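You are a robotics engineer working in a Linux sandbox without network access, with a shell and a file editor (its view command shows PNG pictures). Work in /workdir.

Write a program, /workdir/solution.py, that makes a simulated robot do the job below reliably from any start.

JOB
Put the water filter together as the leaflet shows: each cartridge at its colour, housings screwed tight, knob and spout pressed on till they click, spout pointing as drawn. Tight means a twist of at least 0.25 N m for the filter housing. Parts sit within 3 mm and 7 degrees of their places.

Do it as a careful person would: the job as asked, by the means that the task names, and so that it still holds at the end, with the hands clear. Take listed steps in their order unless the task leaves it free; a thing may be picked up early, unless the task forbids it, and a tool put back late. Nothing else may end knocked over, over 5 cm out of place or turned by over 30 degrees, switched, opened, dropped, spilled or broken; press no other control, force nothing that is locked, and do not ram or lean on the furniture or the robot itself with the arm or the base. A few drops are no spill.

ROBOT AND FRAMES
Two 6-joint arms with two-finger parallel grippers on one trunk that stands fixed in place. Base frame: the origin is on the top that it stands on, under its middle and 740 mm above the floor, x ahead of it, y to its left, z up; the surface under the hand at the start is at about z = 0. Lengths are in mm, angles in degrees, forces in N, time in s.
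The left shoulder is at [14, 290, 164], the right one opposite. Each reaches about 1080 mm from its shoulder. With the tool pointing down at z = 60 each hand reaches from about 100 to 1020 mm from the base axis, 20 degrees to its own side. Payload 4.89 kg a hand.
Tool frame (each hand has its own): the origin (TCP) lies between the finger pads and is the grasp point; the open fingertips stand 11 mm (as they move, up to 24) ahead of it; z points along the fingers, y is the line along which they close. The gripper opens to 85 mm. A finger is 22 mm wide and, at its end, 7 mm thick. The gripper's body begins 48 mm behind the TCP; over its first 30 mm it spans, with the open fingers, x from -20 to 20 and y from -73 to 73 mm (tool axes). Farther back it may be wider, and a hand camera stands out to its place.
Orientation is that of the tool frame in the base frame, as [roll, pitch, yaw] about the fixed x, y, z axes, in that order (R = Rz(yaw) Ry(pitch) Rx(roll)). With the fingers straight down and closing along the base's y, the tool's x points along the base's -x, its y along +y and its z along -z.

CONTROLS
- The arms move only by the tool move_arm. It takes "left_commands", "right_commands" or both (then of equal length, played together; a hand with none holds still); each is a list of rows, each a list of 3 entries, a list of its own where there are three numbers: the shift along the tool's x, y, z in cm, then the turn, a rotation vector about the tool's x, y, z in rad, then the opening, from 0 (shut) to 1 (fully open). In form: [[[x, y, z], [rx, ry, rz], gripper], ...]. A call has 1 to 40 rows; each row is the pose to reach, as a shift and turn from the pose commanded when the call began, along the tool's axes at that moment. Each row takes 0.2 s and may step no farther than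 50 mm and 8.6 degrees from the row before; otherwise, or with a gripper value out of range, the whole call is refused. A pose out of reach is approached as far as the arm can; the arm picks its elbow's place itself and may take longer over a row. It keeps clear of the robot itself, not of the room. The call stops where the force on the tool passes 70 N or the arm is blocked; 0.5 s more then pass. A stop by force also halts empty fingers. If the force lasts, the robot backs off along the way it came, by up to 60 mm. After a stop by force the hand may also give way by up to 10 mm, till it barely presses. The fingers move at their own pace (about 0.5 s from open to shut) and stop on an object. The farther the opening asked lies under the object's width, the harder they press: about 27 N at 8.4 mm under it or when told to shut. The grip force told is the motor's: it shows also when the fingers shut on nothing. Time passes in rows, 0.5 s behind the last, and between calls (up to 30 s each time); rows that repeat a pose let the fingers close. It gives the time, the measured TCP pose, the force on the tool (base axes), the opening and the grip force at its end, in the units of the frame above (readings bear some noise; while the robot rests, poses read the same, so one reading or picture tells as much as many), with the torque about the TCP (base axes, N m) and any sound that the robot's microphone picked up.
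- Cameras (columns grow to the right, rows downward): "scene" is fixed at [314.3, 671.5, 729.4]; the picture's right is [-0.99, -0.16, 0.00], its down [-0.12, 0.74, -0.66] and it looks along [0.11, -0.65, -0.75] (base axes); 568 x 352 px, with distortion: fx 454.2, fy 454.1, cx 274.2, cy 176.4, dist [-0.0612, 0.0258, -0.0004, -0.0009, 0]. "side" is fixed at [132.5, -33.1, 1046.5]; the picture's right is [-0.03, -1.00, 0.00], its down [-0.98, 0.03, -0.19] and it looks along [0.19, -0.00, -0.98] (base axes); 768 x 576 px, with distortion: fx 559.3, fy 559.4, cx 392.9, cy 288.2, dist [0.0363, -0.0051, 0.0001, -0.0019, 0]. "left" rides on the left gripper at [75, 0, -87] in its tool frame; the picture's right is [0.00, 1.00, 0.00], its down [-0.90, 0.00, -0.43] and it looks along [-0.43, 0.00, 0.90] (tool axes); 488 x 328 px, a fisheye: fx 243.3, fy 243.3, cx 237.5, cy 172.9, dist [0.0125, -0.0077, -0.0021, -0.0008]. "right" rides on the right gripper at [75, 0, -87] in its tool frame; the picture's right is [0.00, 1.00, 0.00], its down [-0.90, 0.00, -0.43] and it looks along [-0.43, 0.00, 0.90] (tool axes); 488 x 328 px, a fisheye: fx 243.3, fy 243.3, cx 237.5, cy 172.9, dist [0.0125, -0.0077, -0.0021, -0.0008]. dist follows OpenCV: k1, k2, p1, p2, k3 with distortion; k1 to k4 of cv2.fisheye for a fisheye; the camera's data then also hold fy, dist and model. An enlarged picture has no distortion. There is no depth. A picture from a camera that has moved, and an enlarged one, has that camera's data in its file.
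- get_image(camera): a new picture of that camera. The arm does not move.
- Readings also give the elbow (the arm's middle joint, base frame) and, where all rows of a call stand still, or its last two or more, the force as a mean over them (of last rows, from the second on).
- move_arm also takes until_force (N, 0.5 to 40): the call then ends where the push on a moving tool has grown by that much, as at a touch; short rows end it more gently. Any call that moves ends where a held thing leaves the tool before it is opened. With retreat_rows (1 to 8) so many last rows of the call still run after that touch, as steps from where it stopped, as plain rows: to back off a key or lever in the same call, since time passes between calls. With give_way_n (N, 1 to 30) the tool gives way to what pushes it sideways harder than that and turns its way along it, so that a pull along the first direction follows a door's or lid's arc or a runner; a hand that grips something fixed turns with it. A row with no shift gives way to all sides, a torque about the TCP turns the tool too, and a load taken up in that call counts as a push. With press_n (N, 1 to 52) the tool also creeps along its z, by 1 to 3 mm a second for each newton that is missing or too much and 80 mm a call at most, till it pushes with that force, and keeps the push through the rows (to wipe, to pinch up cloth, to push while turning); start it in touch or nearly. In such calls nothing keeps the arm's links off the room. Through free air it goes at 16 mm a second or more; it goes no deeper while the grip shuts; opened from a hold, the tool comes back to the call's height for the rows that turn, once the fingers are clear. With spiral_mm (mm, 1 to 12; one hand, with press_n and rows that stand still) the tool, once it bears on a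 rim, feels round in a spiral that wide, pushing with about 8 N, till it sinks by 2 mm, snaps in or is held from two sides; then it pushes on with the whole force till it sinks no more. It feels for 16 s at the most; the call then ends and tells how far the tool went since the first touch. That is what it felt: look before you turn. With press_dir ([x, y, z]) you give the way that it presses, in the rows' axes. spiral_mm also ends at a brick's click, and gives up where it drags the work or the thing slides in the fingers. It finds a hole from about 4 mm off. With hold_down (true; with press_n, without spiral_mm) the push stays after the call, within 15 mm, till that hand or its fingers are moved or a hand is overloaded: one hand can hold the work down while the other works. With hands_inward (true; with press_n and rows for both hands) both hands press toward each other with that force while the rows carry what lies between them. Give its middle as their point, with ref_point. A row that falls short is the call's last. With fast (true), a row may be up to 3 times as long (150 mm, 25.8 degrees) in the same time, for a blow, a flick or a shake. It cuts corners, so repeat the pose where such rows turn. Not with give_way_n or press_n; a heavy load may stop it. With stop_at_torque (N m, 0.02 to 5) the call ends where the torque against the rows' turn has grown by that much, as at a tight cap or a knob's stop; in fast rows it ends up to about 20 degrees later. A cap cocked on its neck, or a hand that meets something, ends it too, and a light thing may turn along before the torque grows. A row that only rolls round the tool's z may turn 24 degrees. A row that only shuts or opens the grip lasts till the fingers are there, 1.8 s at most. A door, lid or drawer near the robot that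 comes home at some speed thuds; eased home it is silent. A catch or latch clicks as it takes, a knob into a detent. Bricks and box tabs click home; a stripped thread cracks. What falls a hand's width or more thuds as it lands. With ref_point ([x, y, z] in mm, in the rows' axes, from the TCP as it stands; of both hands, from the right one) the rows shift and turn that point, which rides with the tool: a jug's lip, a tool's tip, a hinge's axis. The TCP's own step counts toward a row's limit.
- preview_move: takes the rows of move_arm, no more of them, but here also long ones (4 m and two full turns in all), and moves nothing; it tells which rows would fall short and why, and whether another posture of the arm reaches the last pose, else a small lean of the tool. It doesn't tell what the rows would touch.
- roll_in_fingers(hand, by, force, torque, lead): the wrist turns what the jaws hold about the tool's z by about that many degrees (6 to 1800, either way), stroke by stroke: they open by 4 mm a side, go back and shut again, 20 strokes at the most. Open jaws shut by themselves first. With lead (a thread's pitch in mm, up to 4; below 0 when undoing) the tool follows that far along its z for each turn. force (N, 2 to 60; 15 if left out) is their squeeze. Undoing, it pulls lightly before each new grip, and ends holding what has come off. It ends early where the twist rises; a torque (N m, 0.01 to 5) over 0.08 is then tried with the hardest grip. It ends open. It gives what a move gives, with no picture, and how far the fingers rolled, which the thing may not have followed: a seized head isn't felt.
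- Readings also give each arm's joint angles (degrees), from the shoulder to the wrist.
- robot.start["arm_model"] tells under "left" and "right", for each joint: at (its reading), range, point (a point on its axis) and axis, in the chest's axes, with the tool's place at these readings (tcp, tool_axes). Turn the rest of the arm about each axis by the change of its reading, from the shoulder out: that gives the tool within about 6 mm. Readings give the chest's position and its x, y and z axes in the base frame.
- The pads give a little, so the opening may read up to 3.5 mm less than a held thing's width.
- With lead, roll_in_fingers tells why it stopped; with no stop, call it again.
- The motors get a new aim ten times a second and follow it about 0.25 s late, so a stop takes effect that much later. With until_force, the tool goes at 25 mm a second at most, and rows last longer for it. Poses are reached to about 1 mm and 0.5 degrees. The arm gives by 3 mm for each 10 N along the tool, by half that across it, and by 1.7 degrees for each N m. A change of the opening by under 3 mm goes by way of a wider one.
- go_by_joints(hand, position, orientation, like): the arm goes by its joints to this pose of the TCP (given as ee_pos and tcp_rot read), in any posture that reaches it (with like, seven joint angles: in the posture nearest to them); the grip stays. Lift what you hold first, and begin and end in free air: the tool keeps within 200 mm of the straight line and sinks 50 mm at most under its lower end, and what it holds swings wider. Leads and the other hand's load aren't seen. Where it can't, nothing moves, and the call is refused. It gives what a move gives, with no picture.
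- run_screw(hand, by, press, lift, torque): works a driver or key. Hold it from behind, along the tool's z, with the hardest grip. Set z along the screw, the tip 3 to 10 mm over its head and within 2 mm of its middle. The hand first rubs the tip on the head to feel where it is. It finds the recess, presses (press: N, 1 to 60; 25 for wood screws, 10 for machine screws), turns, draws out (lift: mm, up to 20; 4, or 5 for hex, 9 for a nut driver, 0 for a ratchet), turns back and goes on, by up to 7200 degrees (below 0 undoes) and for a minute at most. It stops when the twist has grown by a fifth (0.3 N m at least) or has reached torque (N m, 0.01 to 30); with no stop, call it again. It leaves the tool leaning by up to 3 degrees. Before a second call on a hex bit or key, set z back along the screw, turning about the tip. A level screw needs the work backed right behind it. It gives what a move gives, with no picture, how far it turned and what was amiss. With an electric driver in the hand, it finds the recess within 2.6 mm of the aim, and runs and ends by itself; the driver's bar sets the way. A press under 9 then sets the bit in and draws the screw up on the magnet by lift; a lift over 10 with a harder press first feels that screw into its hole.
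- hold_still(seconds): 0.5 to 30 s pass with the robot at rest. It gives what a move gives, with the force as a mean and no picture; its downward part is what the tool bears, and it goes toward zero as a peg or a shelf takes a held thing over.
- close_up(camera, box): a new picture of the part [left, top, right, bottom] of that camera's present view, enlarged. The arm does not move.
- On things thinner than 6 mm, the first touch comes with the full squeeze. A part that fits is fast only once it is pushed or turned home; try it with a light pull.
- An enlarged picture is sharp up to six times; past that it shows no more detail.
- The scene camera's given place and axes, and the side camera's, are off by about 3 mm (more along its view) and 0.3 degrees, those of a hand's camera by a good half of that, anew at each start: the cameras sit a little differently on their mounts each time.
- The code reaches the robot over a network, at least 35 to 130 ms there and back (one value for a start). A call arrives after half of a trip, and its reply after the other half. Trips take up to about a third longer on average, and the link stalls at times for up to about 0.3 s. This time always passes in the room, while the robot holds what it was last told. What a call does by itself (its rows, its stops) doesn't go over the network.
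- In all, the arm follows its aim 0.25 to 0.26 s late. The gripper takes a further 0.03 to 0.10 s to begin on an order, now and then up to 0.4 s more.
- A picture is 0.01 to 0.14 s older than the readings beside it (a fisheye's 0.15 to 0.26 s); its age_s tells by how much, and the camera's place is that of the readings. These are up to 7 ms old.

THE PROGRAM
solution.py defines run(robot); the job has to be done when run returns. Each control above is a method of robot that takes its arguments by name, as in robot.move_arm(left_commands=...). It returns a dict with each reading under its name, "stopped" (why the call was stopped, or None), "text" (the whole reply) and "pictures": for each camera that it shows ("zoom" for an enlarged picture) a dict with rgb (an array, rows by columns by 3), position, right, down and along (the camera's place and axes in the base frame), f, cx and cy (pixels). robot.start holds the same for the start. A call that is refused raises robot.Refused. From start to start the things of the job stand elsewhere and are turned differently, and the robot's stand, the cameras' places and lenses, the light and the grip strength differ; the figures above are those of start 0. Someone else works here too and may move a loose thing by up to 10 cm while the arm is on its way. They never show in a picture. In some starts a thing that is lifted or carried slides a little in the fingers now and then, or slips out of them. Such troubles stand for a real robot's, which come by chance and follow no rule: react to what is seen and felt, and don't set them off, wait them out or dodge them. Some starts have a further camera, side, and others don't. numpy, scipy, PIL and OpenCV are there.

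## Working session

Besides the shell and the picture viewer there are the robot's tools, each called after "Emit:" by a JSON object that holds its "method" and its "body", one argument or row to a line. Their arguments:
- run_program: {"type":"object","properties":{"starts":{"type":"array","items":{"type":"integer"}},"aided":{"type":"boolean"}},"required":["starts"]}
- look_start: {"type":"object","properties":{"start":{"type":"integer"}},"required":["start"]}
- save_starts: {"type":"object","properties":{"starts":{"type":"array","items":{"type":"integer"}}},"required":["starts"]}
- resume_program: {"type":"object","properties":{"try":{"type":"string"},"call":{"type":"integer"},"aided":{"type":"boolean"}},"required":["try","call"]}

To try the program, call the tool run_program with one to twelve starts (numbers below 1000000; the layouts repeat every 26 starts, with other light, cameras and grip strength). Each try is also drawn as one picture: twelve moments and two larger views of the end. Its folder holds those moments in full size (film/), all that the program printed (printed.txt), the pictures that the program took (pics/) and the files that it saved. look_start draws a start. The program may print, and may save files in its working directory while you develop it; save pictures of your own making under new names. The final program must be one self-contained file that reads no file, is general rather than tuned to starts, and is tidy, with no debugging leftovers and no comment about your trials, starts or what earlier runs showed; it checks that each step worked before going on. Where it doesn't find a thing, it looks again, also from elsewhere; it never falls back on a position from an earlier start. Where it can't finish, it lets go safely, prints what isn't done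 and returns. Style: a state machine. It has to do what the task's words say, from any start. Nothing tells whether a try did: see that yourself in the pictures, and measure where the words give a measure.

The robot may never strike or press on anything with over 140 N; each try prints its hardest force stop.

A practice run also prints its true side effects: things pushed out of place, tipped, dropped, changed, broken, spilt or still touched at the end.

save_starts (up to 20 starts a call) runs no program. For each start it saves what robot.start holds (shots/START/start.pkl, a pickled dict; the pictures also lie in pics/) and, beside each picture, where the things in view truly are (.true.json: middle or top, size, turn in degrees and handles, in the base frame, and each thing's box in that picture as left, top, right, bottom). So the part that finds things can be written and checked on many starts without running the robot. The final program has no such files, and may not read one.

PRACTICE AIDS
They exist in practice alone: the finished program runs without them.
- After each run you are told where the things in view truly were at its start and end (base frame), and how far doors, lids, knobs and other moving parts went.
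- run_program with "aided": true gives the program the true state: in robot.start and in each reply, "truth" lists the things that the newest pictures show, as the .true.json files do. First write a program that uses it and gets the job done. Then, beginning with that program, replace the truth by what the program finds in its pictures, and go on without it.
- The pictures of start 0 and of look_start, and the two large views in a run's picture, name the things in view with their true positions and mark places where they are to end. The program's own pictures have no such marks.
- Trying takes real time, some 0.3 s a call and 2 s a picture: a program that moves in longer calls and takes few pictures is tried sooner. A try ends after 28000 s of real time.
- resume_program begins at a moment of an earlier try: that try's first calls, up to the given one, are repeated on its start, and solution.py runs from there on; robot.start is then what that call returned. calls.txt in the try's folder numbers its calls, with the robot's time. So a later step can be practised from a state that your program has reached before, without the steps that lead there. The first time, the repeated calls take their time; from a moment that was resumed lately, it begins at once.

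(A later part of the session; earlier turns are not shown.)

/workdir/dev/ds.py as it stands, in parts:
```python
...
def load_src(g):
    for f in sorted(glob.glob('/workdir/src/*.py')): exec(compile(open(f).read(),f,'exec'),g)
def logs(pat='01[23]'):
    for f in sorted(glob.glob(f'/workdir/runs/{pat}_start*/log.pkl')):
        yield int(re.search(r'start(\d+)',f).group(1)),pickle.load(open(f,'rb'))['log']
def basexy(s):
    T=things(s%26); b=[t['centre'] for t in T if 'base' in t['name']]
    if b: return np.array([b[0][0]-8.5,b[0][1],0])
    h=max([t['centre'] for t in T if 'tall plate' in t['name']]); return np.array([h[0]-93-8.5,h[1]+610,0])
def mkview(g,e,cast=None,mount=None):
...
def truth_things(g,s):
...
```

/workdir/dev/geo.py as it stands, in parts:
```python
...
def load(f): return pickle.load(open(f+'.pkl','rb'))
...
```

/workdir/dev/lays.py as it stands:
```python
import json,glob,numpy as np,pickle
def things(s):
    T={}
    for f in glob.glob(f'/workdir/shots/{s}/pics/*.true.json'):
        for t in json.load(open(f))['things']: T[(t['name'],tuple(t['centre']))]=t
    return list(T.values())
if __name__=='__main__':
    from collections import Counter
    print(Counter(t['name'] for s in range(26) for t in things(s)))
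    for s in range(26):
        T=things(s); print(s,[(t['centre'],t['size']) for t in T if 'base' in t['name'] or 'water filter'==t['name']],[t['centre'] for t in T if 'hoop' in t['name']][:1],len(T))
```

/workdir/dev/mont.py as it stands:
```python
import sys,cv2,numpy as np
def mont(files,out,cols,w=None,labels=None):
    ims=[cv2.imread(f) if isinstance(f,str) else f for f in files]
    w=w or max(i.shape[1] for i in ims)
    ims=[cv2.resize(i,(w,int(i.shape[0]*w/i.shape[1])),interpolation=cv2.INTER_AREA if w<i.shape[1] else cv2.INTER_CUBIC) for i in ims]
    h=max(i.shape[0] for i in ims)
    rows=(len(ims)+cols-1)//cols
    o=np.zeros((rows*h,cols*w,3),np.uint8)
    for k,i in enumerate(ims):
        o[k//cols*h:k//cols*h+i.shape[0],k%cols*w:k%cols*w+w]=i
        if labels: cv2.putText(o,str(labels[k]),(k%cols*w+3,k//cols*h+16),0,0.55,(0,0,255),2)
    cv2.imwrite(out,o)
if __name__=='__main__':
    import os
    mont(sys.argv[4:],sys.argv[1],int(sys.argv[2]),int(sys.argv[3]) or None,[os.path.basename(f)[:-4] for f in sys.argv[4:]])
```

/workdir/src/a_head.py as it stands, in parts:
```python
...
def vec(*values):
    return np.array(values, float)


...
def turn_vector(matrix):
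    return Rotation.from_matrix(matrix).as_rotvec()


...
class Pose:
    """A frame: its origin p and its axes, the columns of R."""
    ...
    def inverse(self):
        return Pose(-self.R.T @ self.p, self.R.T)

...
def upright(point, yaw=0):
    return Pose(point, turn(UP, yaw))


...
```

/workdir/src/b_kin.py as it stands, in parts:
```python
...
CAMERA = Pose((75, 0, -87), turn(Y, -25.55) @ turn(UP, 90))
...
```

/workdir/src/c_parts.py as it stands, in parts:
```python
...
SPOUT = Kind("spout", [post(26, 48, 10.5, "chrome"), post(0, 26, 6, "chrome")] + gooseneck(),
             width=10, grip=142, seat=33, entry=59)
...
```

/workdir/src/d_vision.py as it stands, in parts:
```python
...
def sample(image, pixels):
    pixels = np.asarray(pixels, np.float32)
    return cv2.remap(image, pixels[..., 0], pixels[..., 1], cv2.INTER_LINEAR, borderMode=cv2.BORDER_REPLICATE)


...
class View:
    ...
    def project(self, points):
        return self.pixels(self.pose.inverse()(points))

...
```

View /workdir/start0/pics/000_scene.png

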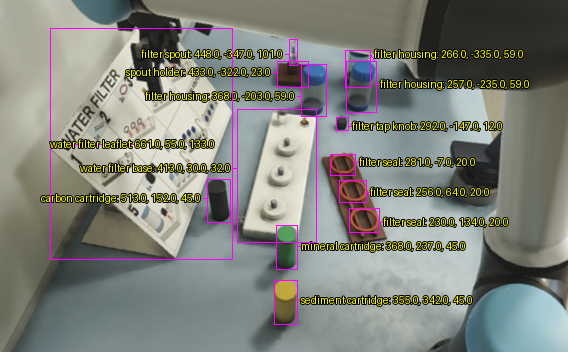

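View /tmp/m.png

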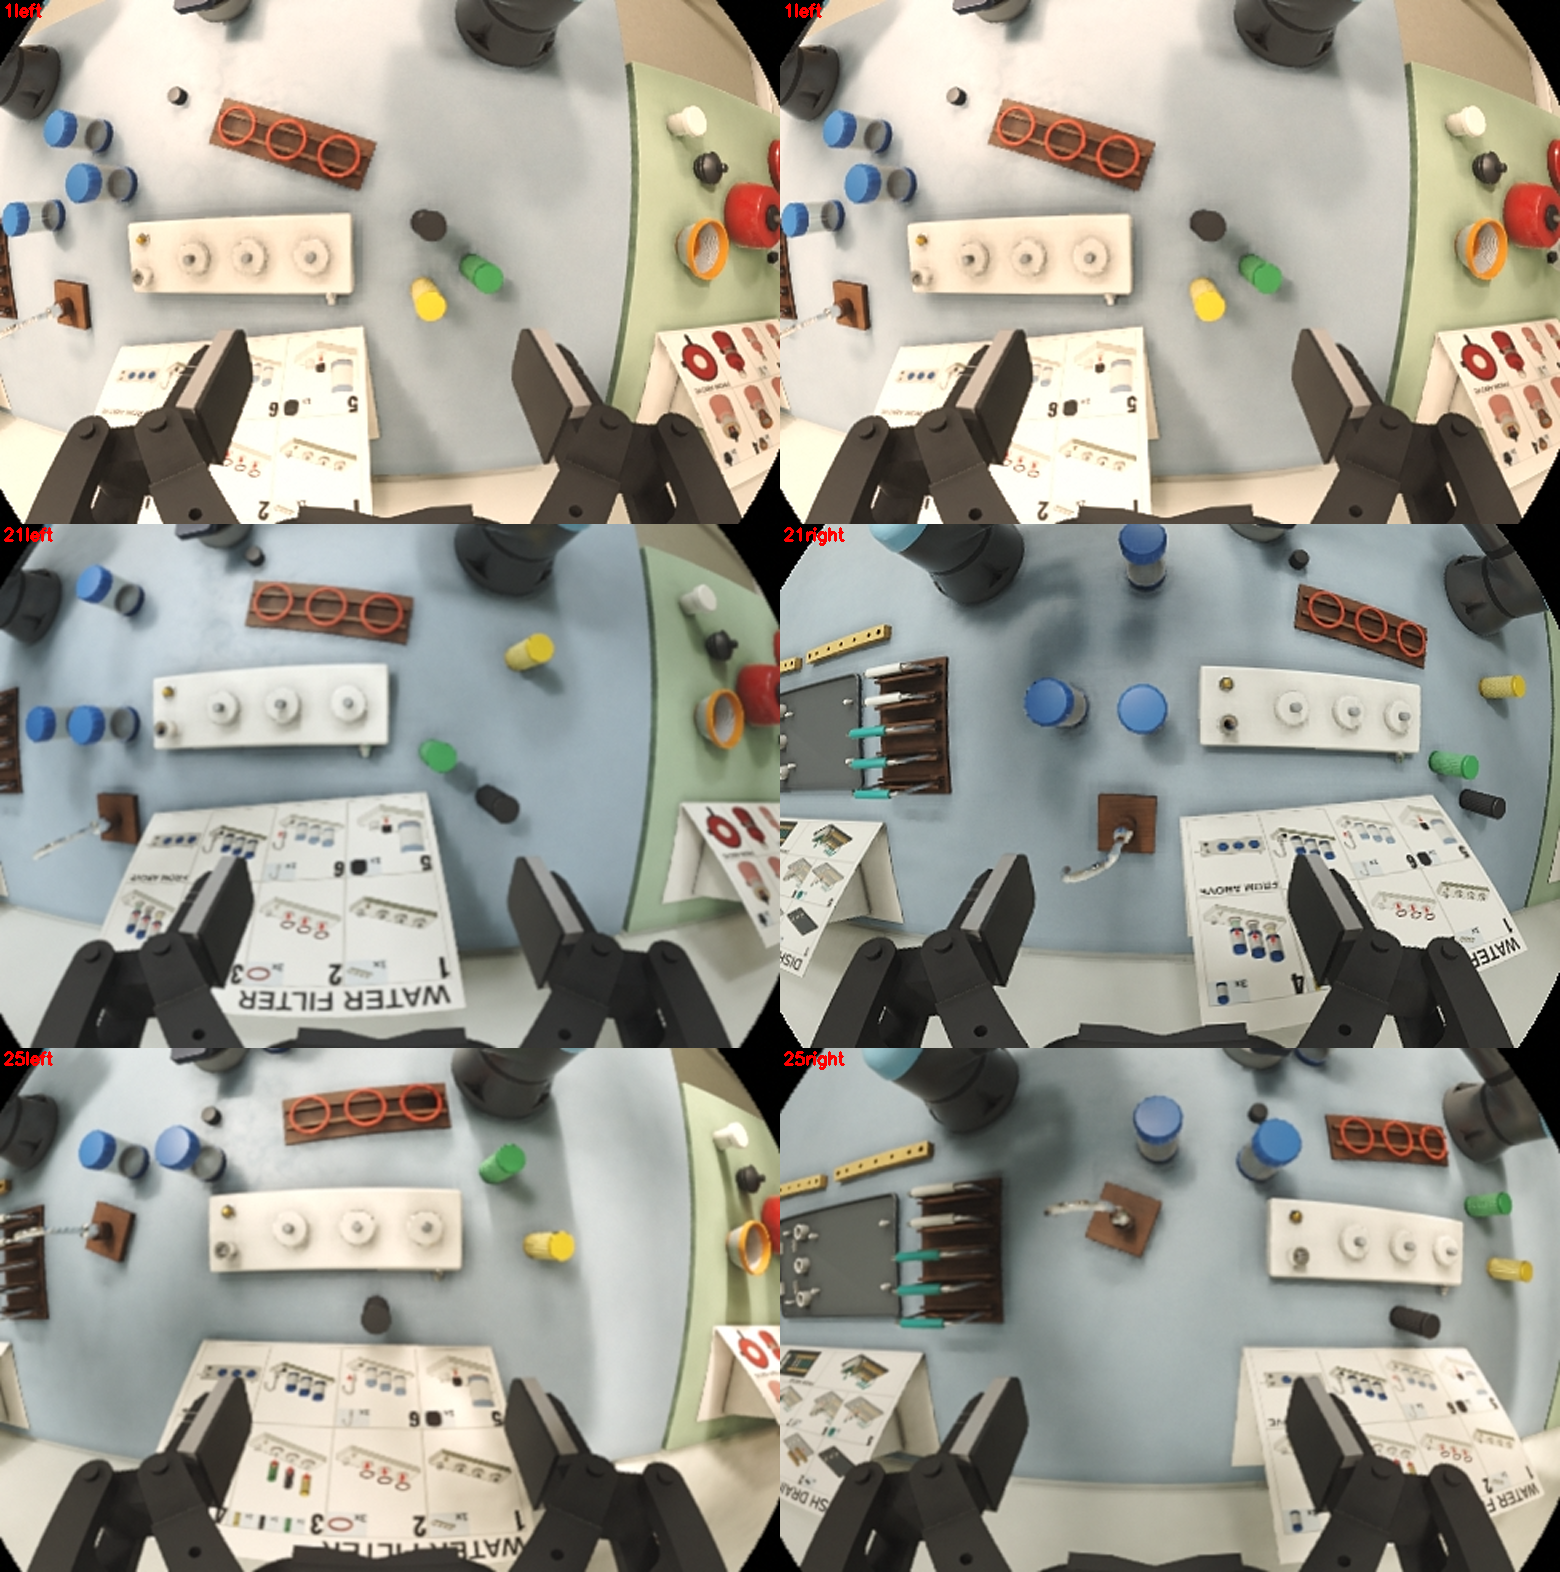

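```bash
cd /workdir && cat > dev/t1.py <<'E'
from ds import *
load_src(globals()); G=globals()
# bias from start vs later
for s,L in list(logs())[2:7]:
    for side in('left','right'):
        o=[]
        for e in L:
            if e['side']!=side: continue
            v=mkview(G,e,vec(0,0)); d=e['reply']
            T=Pose(d[side+'_ee_pos'],Rotation.from_euler('xyz',d[side+'_tcp_rot'],degrees=True).as_matrix())
            o.append(np.r_[v.tool.p-T.p,np.degrees(turn_vector(v.tool.R@T.R.T))])
        o=np.array(o); b=''
        try:
            d=pickle.load(open(f'/workdir/shots/{s}/start.pkl','rb')); p=d['pictures'][side]
            tool=Pose(p['position'],Rotation.from_matrix(np.array([p['right'],p['down'],p['along']]).T).as_matrix())@CAMERA.inverse()
            b=tool.p-d[side+'_ee_pos']
        except Exception as x: pass
        print(s,side,o.mean(0),o.std(0),b)
R={}
for s in range(26):
    B=upright(basexy(s),-90).inverse()
    for t in things(s):
        R.setdefault(t['name'],[]).append(B(np.array(t['centre'])))
for k,v in R.items(): v=np.array(v); print(k,len(v),v.min(0),v.max(0))
ims=[]
for s,L in logs():
    for e in L:
        if e['tag']=='cal1' and s in (1,21) and e['side']=='left' and len(ims)<3:
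            v=mkview(G,e); B=upright(basexy(s)+[.5,0,0],-90)
            xs,zs=np.meshgrid(np.arange(-175,175,.25),np.arange(40,-5,-.25))
            ims.append(sample(v.rgb,v.project(B(np.stack([xs,xs*0-52.5,zs],-1)))).astype(np.uint8)[...,::-1].copy())
mont(ims,'/tmp/m.png',1)
E
python3 dev/t1.py
```

```text
1 left [-0.09  0.18 -1.   -0.    0.16 -0.04] [0. 0. 0. 0. 0. 0.] [-0.1  -0.14 -1.28]
1 right nan nan [-1.22  1.61 -0.4 ]
12 left [ 0.15 -0.33 -1.08 -0.04  0.14 -0.  ] [0. 0. 0. 0. 0. 0.] [-0.32 -0.17 -1.21]
12 right nan nan [0.06 1.95 0.08]
17 left [ 0.14  0.1  -1.08  0.07  0.06  0.04] [0.31 0.17 0.17 0.05 0.05 0.04] [-0.24 -0.06 -1.02]
17 right [-0.22  1.99  0.02  0.05  0.02  0.05] [0.14 0.25 0.13 0.06 0.03 0.04] [-0.06  2.02 -0.03]
21 left [ 0.03  0.16 -1.38  0.06  0.03  0.04] [0.18 0.14 0.15 0.08 0.05 0.07] [-0.14  0.23 -1.42]
21 right [ 0.75  2.19 -0.23  0.05  0.03  0.01] [0.22 0.09 0.26 0.06 0.05 0.02] [ 0.76  2.14 -0.32]
25 left [-0.18 -0.01 -1.28 -0.01  0.07  0.02] [0.09 0.09 0.15 0.05 0.03 0.05] [-0.06 -0.16 -1.43]
25 right [ 0.44  2.25 -0.21 -0.02  0.03 -0.01] [0.3  0.22 0.18 0.03 0.04 0.03] [ 0.07  2.15 -0.01]
filter seal 78 [-164.  -208.5   20. ] [ 128.  -113.5   20. ]
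sediment cartridge 26 [-426.  -140.5   45. ] [-233.   165.5   45. ]
carbon cartridge 26 [-328.   -40.5   45. ] [-58.  228.5  45. ]
mineral cartridge 26 [-335.  -176.5   45. ] [-161.    64.5   45. ]
filter housing 78 [  88.  -300.5   59. ] [425.   46.5  59. ]
filter spout 26 [239.  -18.5 101. ] [393.  210.5 101. ]
filter tap knob 26 [ -57.  -290.5   12. ] [263.  -83.5  12. ]
water filter leaflet 26 [-145.   201.5  133. ] [ 61.  264.5 133. ]
spout holder 23 [210.   28.5  23. ] [360.  202.5  23. ]
water filter base 22 [ 0.   8.5 32. ] [ 0.   8.5 32. ]
tall plate hoop 37 [610.   17.5  64. ] [610.  101.5  64. ]
seal board 5 [ -90.  -160.5    9. ] [ -23.  -129.5    9. ]
low plate hoop 1 [610.  -26.5  46. ] [610.  -26.5  46. ]/workdir/dev/t1.py:18: RuntimeWarning: Mean of empty slice.
  print(s,side,o.mean(0),o.std(0),b)
numpy/_core/_methods.py:144: RuntimeWarning: invalid value encountered in scalar divide
  ret = ret.dtype.type(ret / rcount)
numpy/_core/_methods.py:222: RuntimeWarning: Degrees of freedom <= 0 for slice
  ret = _var(a, axis=axis, dtype=dtype, out=out, ddof=ddof,
numpy/_core/_methods.py:180: RuntimeWarning: invalid value encountered in divide
  arrmean = um.true_divide(arrmean, div, out=arrmean,
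numpy/_core/_methods.py:214: RuntimeWarning: invalid value encountered in scalar divide
  ret = ret.dtype.type(ret / rcount)
```

View /tmp/m.png

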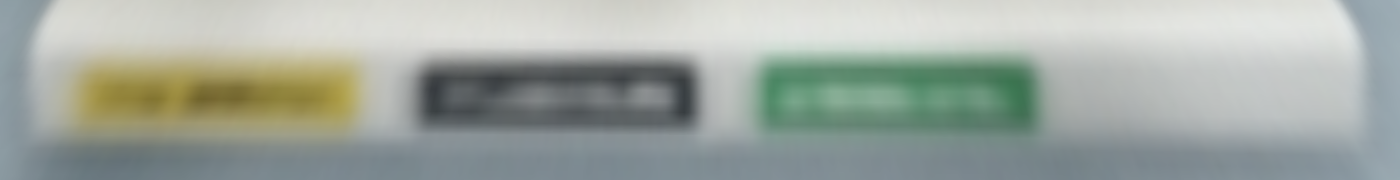

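```bash
cd /workdir && cat dev/lib1.py | sed -n 1,60p; for r in 008 009 010; do echo == $r; sed -n '/^def run/,$p' runs/${r}_start0/solution.py | head -60; done
```

```text
import numpy as np, cv2, time, pickle
from scipy.spatial.transform import Rotation as Rot
np.set_printoptions(precision=2,suppress=True)
def rpy(a): return Rot.from_euler('xyz',a,degrees=True).as_matrix()
DOWN=rpy([180,0,180])
def Rz(a): return Rot.from_euler('z',a,degrees=True).as_matrix()
def Ry(a): return Rot.from_euler('y',a,degrees=True).as_matrix()
def Rx(a): return Rot.from_euler('x',a,degrees=True).as_matrix()
STD=('time_s','left_','right_','chest ','left joints','right joints')
def extra(rep): return ' | '.join(l for l in rep['text'].split('\n') if not l.startswith(STD))
class Arm:
    def __init__(s,robot,side):
        s.r=robot; s.side=side; s.sync(robot.start); s.g=min(1,robot.start[side+'_finger_gap']/85)
    def sync(s,rep):
        s.last=rep; s.p=np.array(rep[s.side+'_ee_pos'],float); s.R=rpy(rep[s.side+'_tcp_rot'])
    def show(s,tag,rep):
        k=s.side
        print(tag,'got',rep[k+'_ee_pos'],rep[k+'_tcp_rot'],'F',rep[k+'_ft_force'],'M',rep[k+'_moment'],'gap',rep[k+'_finger_gap'],rep[k+'_gripper_force'],'t',rep['time_s'],extra(rep).replace('the force on the tool changed by as much as was asked; the commanded pose now lies on the row\'s line, as far along as the tool got','touch'))
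    def rows(s,p,R,g,step=40,rstep=8,n=None):
        d=s.R.T@(np.array(p,float)-s.p); rv=Rot.from_matrix(s.R.T@R).as_rotvec()
        n=n or max(1,int(np.ceil(np.linalg.norm(d)/step)),int(np.ceil(np.degrees(np.linalg.norm(rv))/rstep)))
        return [[(d*k/n/10).tolist(),(rv*k/n).tolist(),float(g)] for k in range(1,n+1)]
    def go(s,p=None,R=None,g=None,step=40,rstep=8,hold=0,n=None,quiet=False,**kw):
        p=s.p if p is None else np.array(p,float); R=s.R if R is None else R; g=s.g if g is None else g
        rows=s.rows(p,R,g,step,rstep,n); rows+= [rows[-1]]*hold
        rep=s.r.move_arm(**{s.side+'_commands':rows},**kw)
        s.g=g; s.sync(rep)
        if not quiet: s.show(f'{s.side[0]} {np.round(p,1)} {kw or ""}',rep)
        return rep
    def fine(s,p,R,tol=0.3,n=4,**kw):
        for i in range(n):
            s.go(p,R,quiet=True,**kw)
            if np.linalg.norm(s.p-p)<tol: break
        s.show(f'{s.side[0]} fine{i+1} {np.round(p,1)}',s.last)
    def call(s,name,**kw):
        rep=getattr(s.r,name)(**kw); s.sync(rep); s.show(f'{name} {kw}',rep); return rep
def save(pic,name):
    cv2.imwrite(name+'.png',pic['rgb'][:,:,::-1]); pickle.dump(pic,open(name+'.pkl','wb'))
CAMP=np.array([75,0,-87.]); 
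CAMR=np.array([[0,1,0],[-0.9022,0,-0.4313],[-0.4313,0,0.9022]]).T
KF=dict(f=243.3,fy=243.3,cx=237.5,cy=172.9,dist=[0.0125,-0.0077,-0.0021,-0.0008])
def fish(pc,k=KF):
    r=np.hypot(pc[0],pc[1]); th=np.arctan2(r,pc[2]); d=k['dist']
    td=th*(1+d[0]*th**2+d[1]*th**4+d[2]*th**6+d[3]*th**8)
    return np.array([k['cx']+k['f']*td*pc[0]/max(r,1e-9),k['cy']+k['fy']*td*pc[1]/max(r,1e-9)])
def zoom(arm,P,size,name):
    pc=CAMR.T@(arm.R.T@(np.array(P)-arm.p)-CAMP)
    u=fish(pc); h=max(243*size/2/np.linalg.norm(pc),20)
    H,W=328,488
    box=[int(max(0,u[0]-h)),int(max(0,u[1]-h)),int(min(W,u[0]+h)),int(min(H,u[1]+h))]
    r=arm.r.close_up(camera=arm.side,box=box)
    save(r['pictures']['zoom'],name); return r['pictures']['zoom']
def snap(arm,name):
    p=arm.r.get_image(camera=arm.side)['pictures'][arm.side]; save(p,name); return p
def view(arm,P,dist,elev,az=0,off=0):
    e=np.radians(elev); d=Rz(az)@np.array([np.cos(e),0,-np.sin(e)])
    R=Rz(az)@Ry(elev-off-64.45)@DOWN
    c=np.array(P)-dist*d
    arm.go(c-R@CAMP,R,hold=3)
def truth(rep,name): return [(t['centre'],t['yaw'],t['tilt']) for t in rep.get('truth',[]) if name in t['name']]
== 008
def run(robot):
    L=Arm(robot,'left'); R=Arm(robot,'right')
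    n=(405,65)
    R.go(g=64/85,hold=2)
    R.go([*n,149],Rz(10)@R.R,quiet=True)
    for i in range(3): R.go([*n,149],Rz(55)@R.R,quiet=True,rstep=8)
    R.fine(np.array([*n,149.]),Rz(0)@DOWN)
    for i in range(3):
        r=R.call('roll_in_fingers',hand='right',by=1200,lead=3,torque=0.4,force=20)
        print(truth(robot.get_image(camera='right'),'housing'), r['right_joint angles'])
        break
    R.go(R.p+[0,0,60],g=70/85)
    G=Rz(0)@DOWN
    R.go([292,-147,230],G,g=50/85)
    R.fine(np.array([292,-147,70.]),G,tol=0.7,n=3); snap(R,'k_pre')
    R.fine(np.array([292,-147,31.]),G,tol=0.7,n=3,step=15)
    R.go(g=0,hold=3)
    R.go([292,-147,160],G,step=30); snap(R,'k_held')
    G=Rz(0)@DOWN
    R.go([377,-108,160],G)
    R.fine(np.array([377,-108,85.]),G,tol=0.6,n=3); snap(R,'k_over')
    R.go([377,-108,55],G,until_force=4,step=2)
    for f in (8,15,25,35):
        R.go(press_n=f,hold=6)
    R.go(g=45/85,hold=2)
    R.go(R.p+[0,0,120])
    print(truth(robot.get_image(camera='right'),'knob'))
    R.go([400,-300,330],DOWN,g=1)
    view(R,[440,-335,150],250,90,0,20)
    zoom(R,[445,-340,150],130,'top_spout')
    view(R,[440,-335,110],300,55,-60,20)
    zoom(R,[440,-335,110],220,'obl_spout0')
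    R.go([440,-250,330],DOWN,g=1)
    view(R,[440,-335,110],300,40,-150,20)
    zoom(R,[440,-335,110],220,'obl_spout')
    zoom(R,[433,-322,55],80,'obl_spout_low')
== 009
def run(robot):
    L=Arm(robot,'left'); R=Arm(robot,'right'); R.g=0
    R.go(press_n=8,hold=6)
    R.go(press_n=15,hold=6)
    R.go(R.p+[0,0,3],until_force=20,step=1)
    R.call('hold_still',seconds=0.5)
    R.go(R.p+[0,0,1],step=1)
    R.call('hold_still',seconds=0.5)
    R.go(R.p+[0,0,-2],step=1)
    R.call('hold_still',seconds=0.5)
    R.go(g=45/85,hold=2)
    R.go(R.p+[0,0,120])
    print(truth(robot.get_image(camera='right'),'knob'))
    s=np.array([433,-322,0.]); G=Rz(-60+180)@DOWN   # tool x along the spout
    G=Rz(-60)@DOWN
    d=np.array([np.cos(np.radians(-60)),np.sin(np.radians(-60)),0])
    R.go([400,-200,280],G,g=45/85)
    R.go(s+[0,0,260],G)
    P=s+5*d
    R.fine(P+[0,0,215],G,tol=0.7,n=3); snap(R,'s_pre')
    R.fine(P+[0,0,162],G,tol=0.7,n=3,step=15)
    R.go(g=0,hold=3)
    R.go(P+[0,0,215],G,step=10); snap(R,'s_held')
    print(truth(robot.get_image(camera='right'),'spout'))
    R.go(P+[0,0,290],G)
    G=Rz(-90)@DOWN
    P=np.array([428.5,-108-5,0])
    R.go(P+[0,0,290],G)
    R.fine(P+[0,0,208],G,tol=0.6,n=3); snap(R,'s_over')
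    print(truth(robot.get_image(camera='right'),'spout'))
    R.go(P+[0,0,170],G,until_force=4,step=2)
    for f in (8,15,20):
        R.go(press_n=f,hold=6)
        if 'heard' in R.last['text']: break
    R.go(g=45/85,hold=2)
    R.go(R.p+[0,0,80])
    print(truth(robot.get_image(camera='right'),'spout'))
== 010
def run(robot):
    L=Arm(robot,'left'); R=Arm(robot,'right')
    log=[]
    R.go([430,-230,300],DOWN)
    L.go([400,200,400],DOWN)
    # lying cartridge and spout
    view(L,[376,297,18],220,90,0,20); zoom(L,[376,297,18],130,'ly_top')
    view(L,[376,297,18],220,50,0,20); zoom(L,[376,297,18],130,'ly_a')
    view(L,[376,297,18],220,50,80,20); zoom(L,[376,297,18],130,'ly_b')
    L.go([400,250,300],Rz(0)@DOWN); L.go([400,250,300],Rz(-90)@DOWN)
    view(L,[376,297,18],220,50,-100,20); zoom(L,[376,297,18],130,'ly_c')
    L.go([400,250,300],Rz(-90)@DOWN)
    view(R,[537,-156,9],300,90,0,20); zoom(R,[537,-156,9],220,'ly_sp')
    R.go([430,-130,260],Rz(90)@DOWN); R.go([430,-130,260],Rz(90)@DOWN)
    view(L,[430,-130,310],330,10,-90,15)
    print(L.last['left_joint angles'],Kin('left').ik(L.p,L.R))
    for g in (85,56,30):
        R.go(g=g/85,hold=2); zoom(L,[430,-130,330],260,f'side_g{g}'); log.append((g,R.p,R.R))
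        if g==85:
            R.go([430,-130,260],DOWN); R.go([430,-130,260],Rz(-90)@DOWN)
            zoom(L,[430,-130,330],260,f'front_g{g}'); log.append((g,R.p,R.R))
            R.go([430,-130,260],DOWN); zoom(L,[430,-130,360],300,f'prof'); log.append((g,R.p,R.R))
            R.go([430,-130,260],Rz(-90)@DOWN)
    pickle.dump(log,open('log.pkl','wb'))
    L.go([400,250,300],Rz(-90)@DOWN)
    view(L,[0,0,60],330,35,-110,20); zoom(L,[0,0,70],300,'mast_a')
    print(L.last['left_joint angles'],Kin('left').ik(L.p,L.R))
    L.go([200,100,330],Rz(-170)@DOWN)
    view(L,[20,0,60],380,70,-170,20); zoom(L,[0,0,70],300,'mast_b')
```

```bash
cd /workdir && for r in 007 008 009; do echo == $r; cut -c1-260 runs/${r}_start0/printed.txt | head -48; done
```

```text
== 007
r [ 368. -203.  220.]  got [367.6, -203.4, 219.3] [179.9, -0.2, -90.0] F [0.0, 0.8, 0.4] M [-0.03, 0.0, 0.01] gap 75.0 0.1 t 142.2 
r fine2 [ 368. -203.  150.] got [367.5, -202.6, 149.9] [-179.9, -0.2, -90.1] F [-0.1, 0.4, 0.8] M [0.04, 0.03, 0.02] gap 75.0 0.0 t 143.9 
r fine3 [ 368. -203.  107.] got [367.7, -202.1, 107.3] [179.6, 0.3, -90.1] F [0.8, 0.3, -0.1] M [0.03, 0.02, 0.0] gap 75.0 0.0 t 146.7 
r [ 367.7 -202.1  107.3]  got [367.5, -202.1, 107.7] [179.9, 0.4, -90.1] F [-1.1, 1.2, 2.8] M [0.01, -0.02, -0.01] gap 53.4 26.4 t 148.3 
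r [ 368. -203.  265.]  got [365.9, -199.9, 263.9] [179.8, -0.1, -90.2] F [0.8, 0.0, -1.0] M [0.01, 0.03, -0.02] gap 53.4 26.2 t 150.1 
r [405.  65. 265.]  got [406.7, 63.1, 265.7] [-179.8, 0.0, -89.6] F [0.3, -0.5, 0.0] M [-0.02, 0.01, 0.0] gap 53.4 27.5 t 152.1 
r fine3 [405.  65. 252.] got [405.7, 64.7, 251.8] [-179.8, 0.1, -89.7] F [-0.5, -0.9, 0.0] M [0.02, 0.0, 0.04] gap 53.4 26.4 t 154.4 
r [405.  65. 170.] {'until_force': 5} got [404.8, 64.5, 171.0] [179.7, 0.0, -90.2] F [0.6, 0.1, 0.0] M [0.01, 0.02, 0.0] gap 53.4 26.7 t 158.2 
r fine1 [405.  65. 162.] got [404.8, 64.7, 162.0] [-179.7, -0.5, -90.2] F [-0.1, 0.4, 0.1] M [-0.03, 0.02, 0.03] gap 53.4 26.9 t 159.0 
r [405.  65. 135.] {'until_force': 5} got [404.9, 65.8, 151.6] [179.9, 0.1, -89.6] F [1.1, -0.1, 0.7] M [0.03, 0.03, -0.01] gap 53.4 26.9 t 161.1 stopped in row 7 (right hand): touch
r [404.9  65.8 151.6] {'press_n': 8} got [404.9, 65.8, 151.6] [179.9, 0.1, -89.6] F [-0.1, -1.9, 7.5] M [-0.01, 0.06, 0.01] gap 53.4 26.7 t 162.6 
[([257.0, -235.0, 59.0], 13.0, 0), ([266.0, -335.0, 59.0], -7.0, 0), ([405.0, 65.0, 103.0], -31.0, 0)]
r [404.9  65.8 151.6] {'press_n': 8, 'stop_at_torque': 0.4} got [405.2, 65.7, 151.4] [-180.0, 0.1, -119.6] F [2.9, -4.8, 6.5] M [-0.03, 0.08, 0.06] gap 53.4 26.3 t 164.0 
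r [405.2  65.7 151.4] {'press_n': 8, 'stop_at_torque': 0.4} got [405.4, 65.5, 151.1] [180.0, 0.1, -149.6] F [2.0, -3.9, 6.2] M [0.0, 0.06, 0.04] gap 53.4 27.1 t 165.4 
r [405.4  65.5 151.1] {'press_n': 8, 'stop_at_torque': 0.4} got [405.5, 65.2, 150.9] [180.0, 0.1, -179.7] F [2.6, -3.0, 6.9] M [-0.03, 0.08, 0.0] gap 53.4 26.8 t 166.8 
r [405.5  65.2 150.9] {'press_n': 8, 'stop_at_torque': 0.4} got [405.4, 64.8, 150.7] [179.9, 0.2, 150.4] F [3.5, -4.3, 6.8] M [-0.02, 0.08, 0.03] gap 53.4 26.8 t 168.1 
r [405.4  64.8 150.7] {'press_n': 8, 'stop_at_torque': 0.4} got [405.2, 64.8, 150.4] [-180.0, 0.5, 120.2] F [-1.3, -8.0, 7.2] M [0.0, 0.03, 0.06] gap 53.4 26.8 t 169.5 
r [405.2  64.8 150.4] {'press_n': 8, 'stop_at_torque': 0.4} got [405.1, 64.7, 150.1] [180.0, 0.7, 90.4] F [-1.1, -8.4, 8.1] M [0.0, 0.08, 0.03] gap 53.4 26.7 t 170.9 
r [405.1  64.7 150.1] {'press_n': 8, 'stop_at_torque': 0.4} got [404.9, 64.8, 149.9] [-179.9, 0.8, 60.4] F [-0.6, -8.8, 6.0] M [-0.09, -0.09, 0.06] gap 53.4 26.4 t 172.2 
r [404.9  64.8 149.9] {'press_n': 8, 'stop_at_torque': 0.4} got [404.9, 64.8, 149.7] [-179.9, 0.7, 46.2] F [-3.6, -4.5, 5.9] M [-0.24, -0.04, 0.05] gap 53.4 26.3 t 173.2 right hand out of reach, approached as far as the arm can: row 2 (row 2: joint 6 at its en
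time_s: 173.2
left_ee_pos: [401.0, 346.6, 299.1]
left_tcp_rot: [-179.7, 0.0, -179.9]
left_ft_force: [-0.7, -0.8, -0.3]
left_moment: [0.01, 0.0, 0.0]
left_finger_gap: 54.8
left_gripper_force: 0.1
left_joint angles: [-10.6, -23.6, 0.0, 115.4, 91.7, 89.7, -10.6]
left_elbow: [-102.6, 379.8, 553.5]
right_ee_pos: [404.9, 64.8, 149.7]
right_tcp_rot: [-179.9, 0.7, 46.2]
right_ft_force: [-3.6, -4.5, 5.9]
right_moment: [-0.24, -0.04, 0.05]
right_finger_gap: 53.4
right_gripper_force: 26.3
right_joint angles: [41.6, 18.1, 0.0, 98.4, 115.8, 90.0, 175.4]
right_elbow: [154.6, -327.3, 567.8]
right hand out of reach, approached as far as the arm can: row 2 (row 2: joint 6 at its end (1 is at the shoulder); short by 0.0 mm and 0.0 degrees)
right joints allow a turn about the tool's z of: [0.0, -350.0]
chest position: [-0.0, 0.1, 164.1]
chest axes: [[1.0, 0.0, 0.0001], [0.0, 1.0, 0.0], [-0.0001, 0.0, 1.0]]
[([257.0, -235.0, 59.0], 13.0, 0), ([266.0, -335.0, 59.0], -7.0, 0), ([405.0, 65.0, 101.0], 105.0, 0)]
== 008
r [404.9  64.7 149.8]  got [404.8, 64.7, 149.8] [-179.9, 0.7, 46.2] F [-0.5, 1.1, -0.1] M [0.01, 0.01, -0.03] gap 63.9 0.0 t 175.0 
r fine4 [405.  65. 149.] got [405.2, 64.7, 148.6] [179.8, 0.2, 180.0] F [0.5, 0.4, 0.7] M [-0.03, -0.01, 0.03] gap 63.9 0.1 t 186.0 
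roll_in_fingers {'hand': 'right', 'by': 1200, 'lead': 3, 'torque': 0.4, 'force': 20} got [404.3, 65.4, 143.1] [180.0, 0.5, -87.5] F [-0.1, 1.3, -0.2] M [-0.04, 0.0, -0.01] gap 67.6 0.1 t 251.4 fingers rolled: 858.0 | strokes: 8 | stopped: the twist at the wris
[([257.0, -235.0, 59.0], 13.0, 0), ([266.0, -335.0, 59.0], -7.0, 0), ([404.0, 65.0, 93.0], -41.0, 0)] [41.5, 18.0, 0.0, 99.8, 118.2, 89.6, -51.0]
r [404.3  65.4 203.1]  got [404.1, 67.0, 204.7] [180.0, 0.5, -87.5] F [0.1, -0.1, 0.5] M [-0.01, 0.03, 0.0] gap 70.5 0.1 t 252.4 
r [ 292. -147.  230.]  got [293.0, -147.4, 227.8] [179.8, 0.3, 179.8] F [0.1, -0.2, -0.5] M [0.02, -0.02, 0.01] gap 50.5 0.0 t 255.4 
r fine2 [ 292. -147.   70.] got [292.4, -146.8, 70.1] [-179.9, 0.1, -179.7] F [0.9, -0.8, -0.6] M [0.05, -0.03, 0.0] gap 50.5 0.0 t 257.5 
r fine3 [ 292. -147.   31.] got [292.4, -147.3, 31.3] [179.5, -0.1, 179.7] F [-0.7, -0.1, 0.2] M [-0.03, -0.02, 0.02] gap 50.5 0.0 t 260.3 
r [ 292.4 -147.3   31.3]  got [292.3, -147.3, 31.2] [179.6, -0.1, -179.7] F [-0.2, 1.1, -0.2] M [-0.02, 0.01, -0.02] gap 25.6 26.4 t 261.9 
r [ 292. -147.  160.]  got [293.5, -146.5, 159.7] [180.0, 0.1, 179.7] F [-0.7, 0.5, 0.0] M [0.05, 0.01, -0.02] gap 25.6 26.8 t 263.4 
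r [ 377. -108.  160.]  got [376.2, -108.7, 160.3] [-179.8, -0.1, -179.7] F [0.6, -0.2, -0.2] M [0.01, -0.05, 0.0] gap 25.6 26.7 t 264.7 
r fine1 [ 377. -108.   85.] got [377.1, -107.6, 85.1] [179.8, 0.2, 179.7] F [0.7, 0.6, 0.0] M [0.0, 0.03, 0.02] gap 25.6 26.3 t 265.6 
r [ 377. -108.   55.] {'until_force': 4} got [376.7, -107.7, 76.4] [179.8, 0.1, 179.7] F [0.1, -0.3, -0.1] M [-0.05, -0.01, -0.01] gap 25.6 27.1 t 267.7 stopped in row 7 (right hand): touch
r [ 376.7 -107.7   76.4] {'press_n': 8} got [376.6, -107.9, 67.5] [179.9, 0.4, 179.7] F [3.4, -3.5, 2.4] M [-0.07, -0.04, 0.0] gap 25.6 27.3 t 269.6 
r [ 376.6 -107.9   67.5] {'press_n': 15} got [376.7, -108.6, 65.9] [179.9, 0.3, 179.7] F [-1.3, -5.6, 13.8] M [-0.08, 0.03, -0.03] gap 25.6 26.6 t 271.6 heard: snap
r [ 376.7 -108.6   65.9] {'press_n': 25} got [377.3, -108.3, 59.7] [179.9, 0.4, 179.7] F [-0.8, -6.1, 21.3] M [-0.13, 0.06, 0.0] gap 25.6 26.6 t 273.6 
r [ 377.3 -108.3   59.7] {'press_n': 35} got [377.6, -108.4, 54.9] [180.0, 0.3, 179.7] F [-5.5, -8.1, 33.8] M [-0.17, 0.19, -0.02] gap 25.2 27.0 t 275.5 
r [ 377.6 -108.4   54.9]  got [377.5, -108.4, 55.0] [180.0, 0.3, 179.7] F [-0.2, 0.1, -0.3] M [0.04, -0.04, 0.0] gap 45.3 0.0 t 277.4 heard: pop
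r [ 377.5 -108.4  175. ]  got [375.8, -108.2, 162.5] [179.9, 0.0, 179.7] F [0.4, -0.4, -0.7] M [-0.03, -0.03, -0.01] gap 45.3 0.1 t 278.7 
[([376.0, -108.0, 47.0], -74.0, 0)]
r [ 400. -300.  330.]  got [404.5, -297.3, 331.3] [179.9, 0.0, -179.9] F [-0.3, 0.4, 0.1] M [-0.03, 0.01, 0.0] gap 85.2 0.0 t 280.8 
r [ 506.2 -335.   306.2]  got [502.5, -335.9, 304.2] [-179.9, -5.5, -179.9] F [0.2, 0.0, -1.2] M [0.02, 0.03, -0.03] gap 85.2 0.1 t 282.5 
r [ 408.  -279.6  316.9]  got [410.0, -280.2, 317.4] [179.8, 29.4, 120.0] F [0.3, 0.2, -1.2] M [0.01, 0.01, 0.01] gap 85.2 0.1 t 285.6 
r [ 440. -250.  330.]  got [438.0, -250.0, 329.2] [-179.8, -0.1, 179.8] F [-0.7, 0.6, -0.6] M [0.04, 0.01, 0.02] gap 85.2 0.1 t 288.0 
r [ 539.9 -277.3  293.3]  got [540.2, -276.7, 292.9] [179.9, 44.5, 29.9] F [1.3, 0.3, 1.2] M [-0.01, -0.02, 0.02] gap 85.2 0.1 t 293.2 
== 009
r [ 376.7 -107.6   76.6] {'press_n': 8} got [376.6, -108.3, 66.3] [179.9, 0.2, 179.7] F [1.4, -4.1, 2.5] M [-0.07, 0.0, -0.01] gap 25.8 27.0 t 269.6 heard: snap
r [ 376.6 -108.3   66.3] {'press_n': 15} got [376.6, -108.4, 65.8] [180.0, 0.2, 179.7] F [-3.1, -5.9, 15.5] M [-0.1, 0.04, -0.05] gap 25.8 26.8 t 271.6 
r [ 376.6 -108.4   68.8] {'until_force': 20} got [376.6, -108.4, 65.8] [-179.9, 0.3, 179.6] F [2.7, -7.9, 7.1] M [-0.15, -0.01, -0.02] gap 25.8 27.0 t 272.8 
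hold_still {'seconds': 0.5} got [376.6, -108.3, 65.8] [-179.9, 0.3, 179.7] F [3.0, -7.8, 7.7] M [-0.12, 0.01, -0.02] gap 25.8 26.8 t 273.8 
r [ 376.6 -108.3   66.8]  got [376.6, -108.3, 65.8] [-179.9, 0.3, 179.7] F [4.1, -5.3, 2.3] M [-0.14, -0.11, -0.02] gap 25.8 26.7 t 274.6 
hold_still {'seconds': 0.5} got [376.5, -108.3, 65.8] [-179.9, 0.4, 179.7] F [3.2, -5.7, 1.7] M [-0.13, -0.07, 0.0] gap 25.8 26.7 t 275.7 
r [ 376.5 -108.3   63.8]  got [376.5, -108.3, 65.8] [-179.8, 0.4, 179.7] F [2.7, -6.9, 7.4] M [-0.22, 0.0, 0.01] gap 25.8 26.5 t 276.6 
hold_still {'seconds': 0.5} got [376.5, -108.3, 65.7] [-179.8, 0.3, 179.7] F [2.9, -6.8, 7.2] M [-0.19, -0.02, -0.01] gap 25.8 26.9 t 277.7 
r [ 376.5 -108.3   65.7]  got [376.5, -108.4, 65.7] [-179.8, 0.3, 179.7] F [-0.7, -0.2, -0.4] M [-0.02, 0.02, 0.03] gap 45.2 0.0 t 279.5 
r [ 376.5 -108.4  185.7]  got [377.4, -109.2, 181.5] [180.0, 0.1, 179.7] F [0.0, 0.0, -0.7] M [-0.01, 0.0, 0.03] gap 45.2 0.1 t 280.7 
[([376.0, -108.0, 47.0], -74.0, 0)]
r [ 400. -200.  280.]  got [400.1, -199.4, 280.6] [-179.9, -0.2, 120.2] F [-0.1, 0.0, 0.1] M [-0.01, -0.04, 0.0] gap 45.2 0.0 t 282.9 
r [ 433. -322.  260.]  got [431.5, -319.8, 260.7] [179.7, 0.0, 119.9] F [0.7, -0.2, 0.4] M [0.04, 0.02, -0.05] gap 45.2 0.0 t 284.3 
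r fine2 [ 435.5 -326.3  215. ] got [436.1, -326.0, 215.0] [179.9, 0.2, 120.3] F [-1.3, -0.9, 0.3] M [-0.01, -0.03, 0.01] gap 45.2 0.0 t 286.0 
r fine3 [ 435.5 -326.3  162. ] got [436.1, -326.4, 161.2] [-179.9, 0.0, 120.2] F [0.7, -0.2, 0.0] M [-0.01, -0.02, 0.04] gap 45.2 0.1 t 289.0 
r [ 436.1 -326.4  161.2]  got [436.1, -326.4, 161.3] [-180.0, 0.1, 119.8] F [0.3, -0.9, 0.0] M [-0.03, -0.06, 0.0] gap 9.8 26.7 t 290.6 
r [ 435.5 -326.3  215. ]  got [436.5, -326.9, 213.9] [-179.9, 0.0, 119.8] F [-0.2, 1.1, -0.8] M [0.03, 0.0, -0.01] gap 9.8 26.6 t 292.4 
[([448.0, -348.0, 153.0], -61.0, 2), ([433.0, -322.0, 23.0], -85.0, 0)]
r [ 435.5 -326.3  290. ]  got [435.7, -326.1, 288.7] [-179.9, 0.0, 120.3] F [-0.4, 0.3, -1.6] M [-0.01, -0.02, 0.0] gap 9.8 26.8 t 293.4 
r [ 428.5 -113.   290. ]  got [425.5, -114.1, 293.0] [-179.9, -0.3, 90.0] F [-0.1, 0.5, -0.8] M [0.0, 0.01, -0.04] gap 9.8 26.7 t 295.4 
r fine3 [ 428.5 -113.   208. ] got [428.3, -112.1, 207.8] [-179.7, -0.2, 90.0] F [0.5, 0.0, -0.6] M [0.01, 0.0, 0.01] gap 9.8 26.7 t 298.1 
[([428.0, -135.0, 145.0], -90.0, 4), ([433.0, -322.0, 23.0], -85.0, 0)]
r [ 428.5 -113.   170. ] {'until_force': 4} got [427.4, -112.5, 201.5] [-179.7, -0.1, 90.0] F [0.6, -0.1, 0.6] M [0.03, 0.0, -0.01] gap 9.8 26.5 t 300.0 stopped in row 6 (right hand): touch
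r [ 427.4 -112.5  201.5] {'press_n': 8} got [427.8, -112.5, 201.4] [-179.6, -0.1, 90.0] F [1.1, -1.2, 7.5] M [-0.01, 0.15, 0.02] gap 9.8 26.5 t 302.0 
r [ 427.8 -112.5  201.4] {'press_n': 15} got [427.7, -112.5, 201.3] [-179.8, -0.2, 90.0] F [-0.2, -1.4, 14.3] M [-0.02, 0.08, 0.02] gap 9.8 27.0 t 304.0 
r [ 427.7 -112.5  201.3] {'press_n': 20} got [428.2, -112.4, 201.4] [-179.7, -0.2, 90.0] F [-0.9, -2.1, 19.4] M [0.0, 0.17, 0.02] gap 9.8 26.7 t 305.9 
r [ 428.2 -112.4  201.4]  got [428.1, -112.4, 201.4] [-179.6, -0.1, 90.0] F [0.4, -0.1, 0.9] M [-0.04, 0.01, -0.02] gap 44.8 0.0 t 307.8 
r [ 428.1 -112.4  281.4]  got [426.5, -111.1, 272.4] [-179.7, -0.2, 90.0] F [0.6, -0.3, -0.8] M [0.02, 0.02, 0.0] gap 44.8 0.1 t 308.7 
[([537.0, -156.0, 9.0], 35.0, 93), ([433.0, -322.0, 23.0], -85.0, 0)]
```

```bash
cd /workdir && cat > dev/t1.py <<'E'
from ds import *
load_src(globals()); G=globals()
ims=[];lab=[]
for s,L in logs():
    for e in L:
        if e['tag']=='survey' and e['side']=='right':
            v=mkview(G,e); sp=[t for t in truth_things(G,s) if t.kind is SPOUT][0]; u=v.project(sp.middle).astype(int)
            im=cv2.warpAffine(e['pic']['rgb'],np.float32([[1,0,73-u[0]],[0,1,50-u[1]]]),(146,98)); ims.append(im[...,::-1].copy()); lab.append(s)
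for n in('s_pre','s_held','s_over'): ims.append(cv2.imread(f'runs/009_start0/{n}.png')); lab.append(n)
for n in('ly_sp','ly_a','ly_b','ly_c'): ims.append(cv2.imread(f'runs/010_start0/{n}.png')[80:408]); lab.append(n)
mont(ims,'/tmp/m.png',4,420,lab)
E
python3 dev/t1.py
```

```text
(no output)
```

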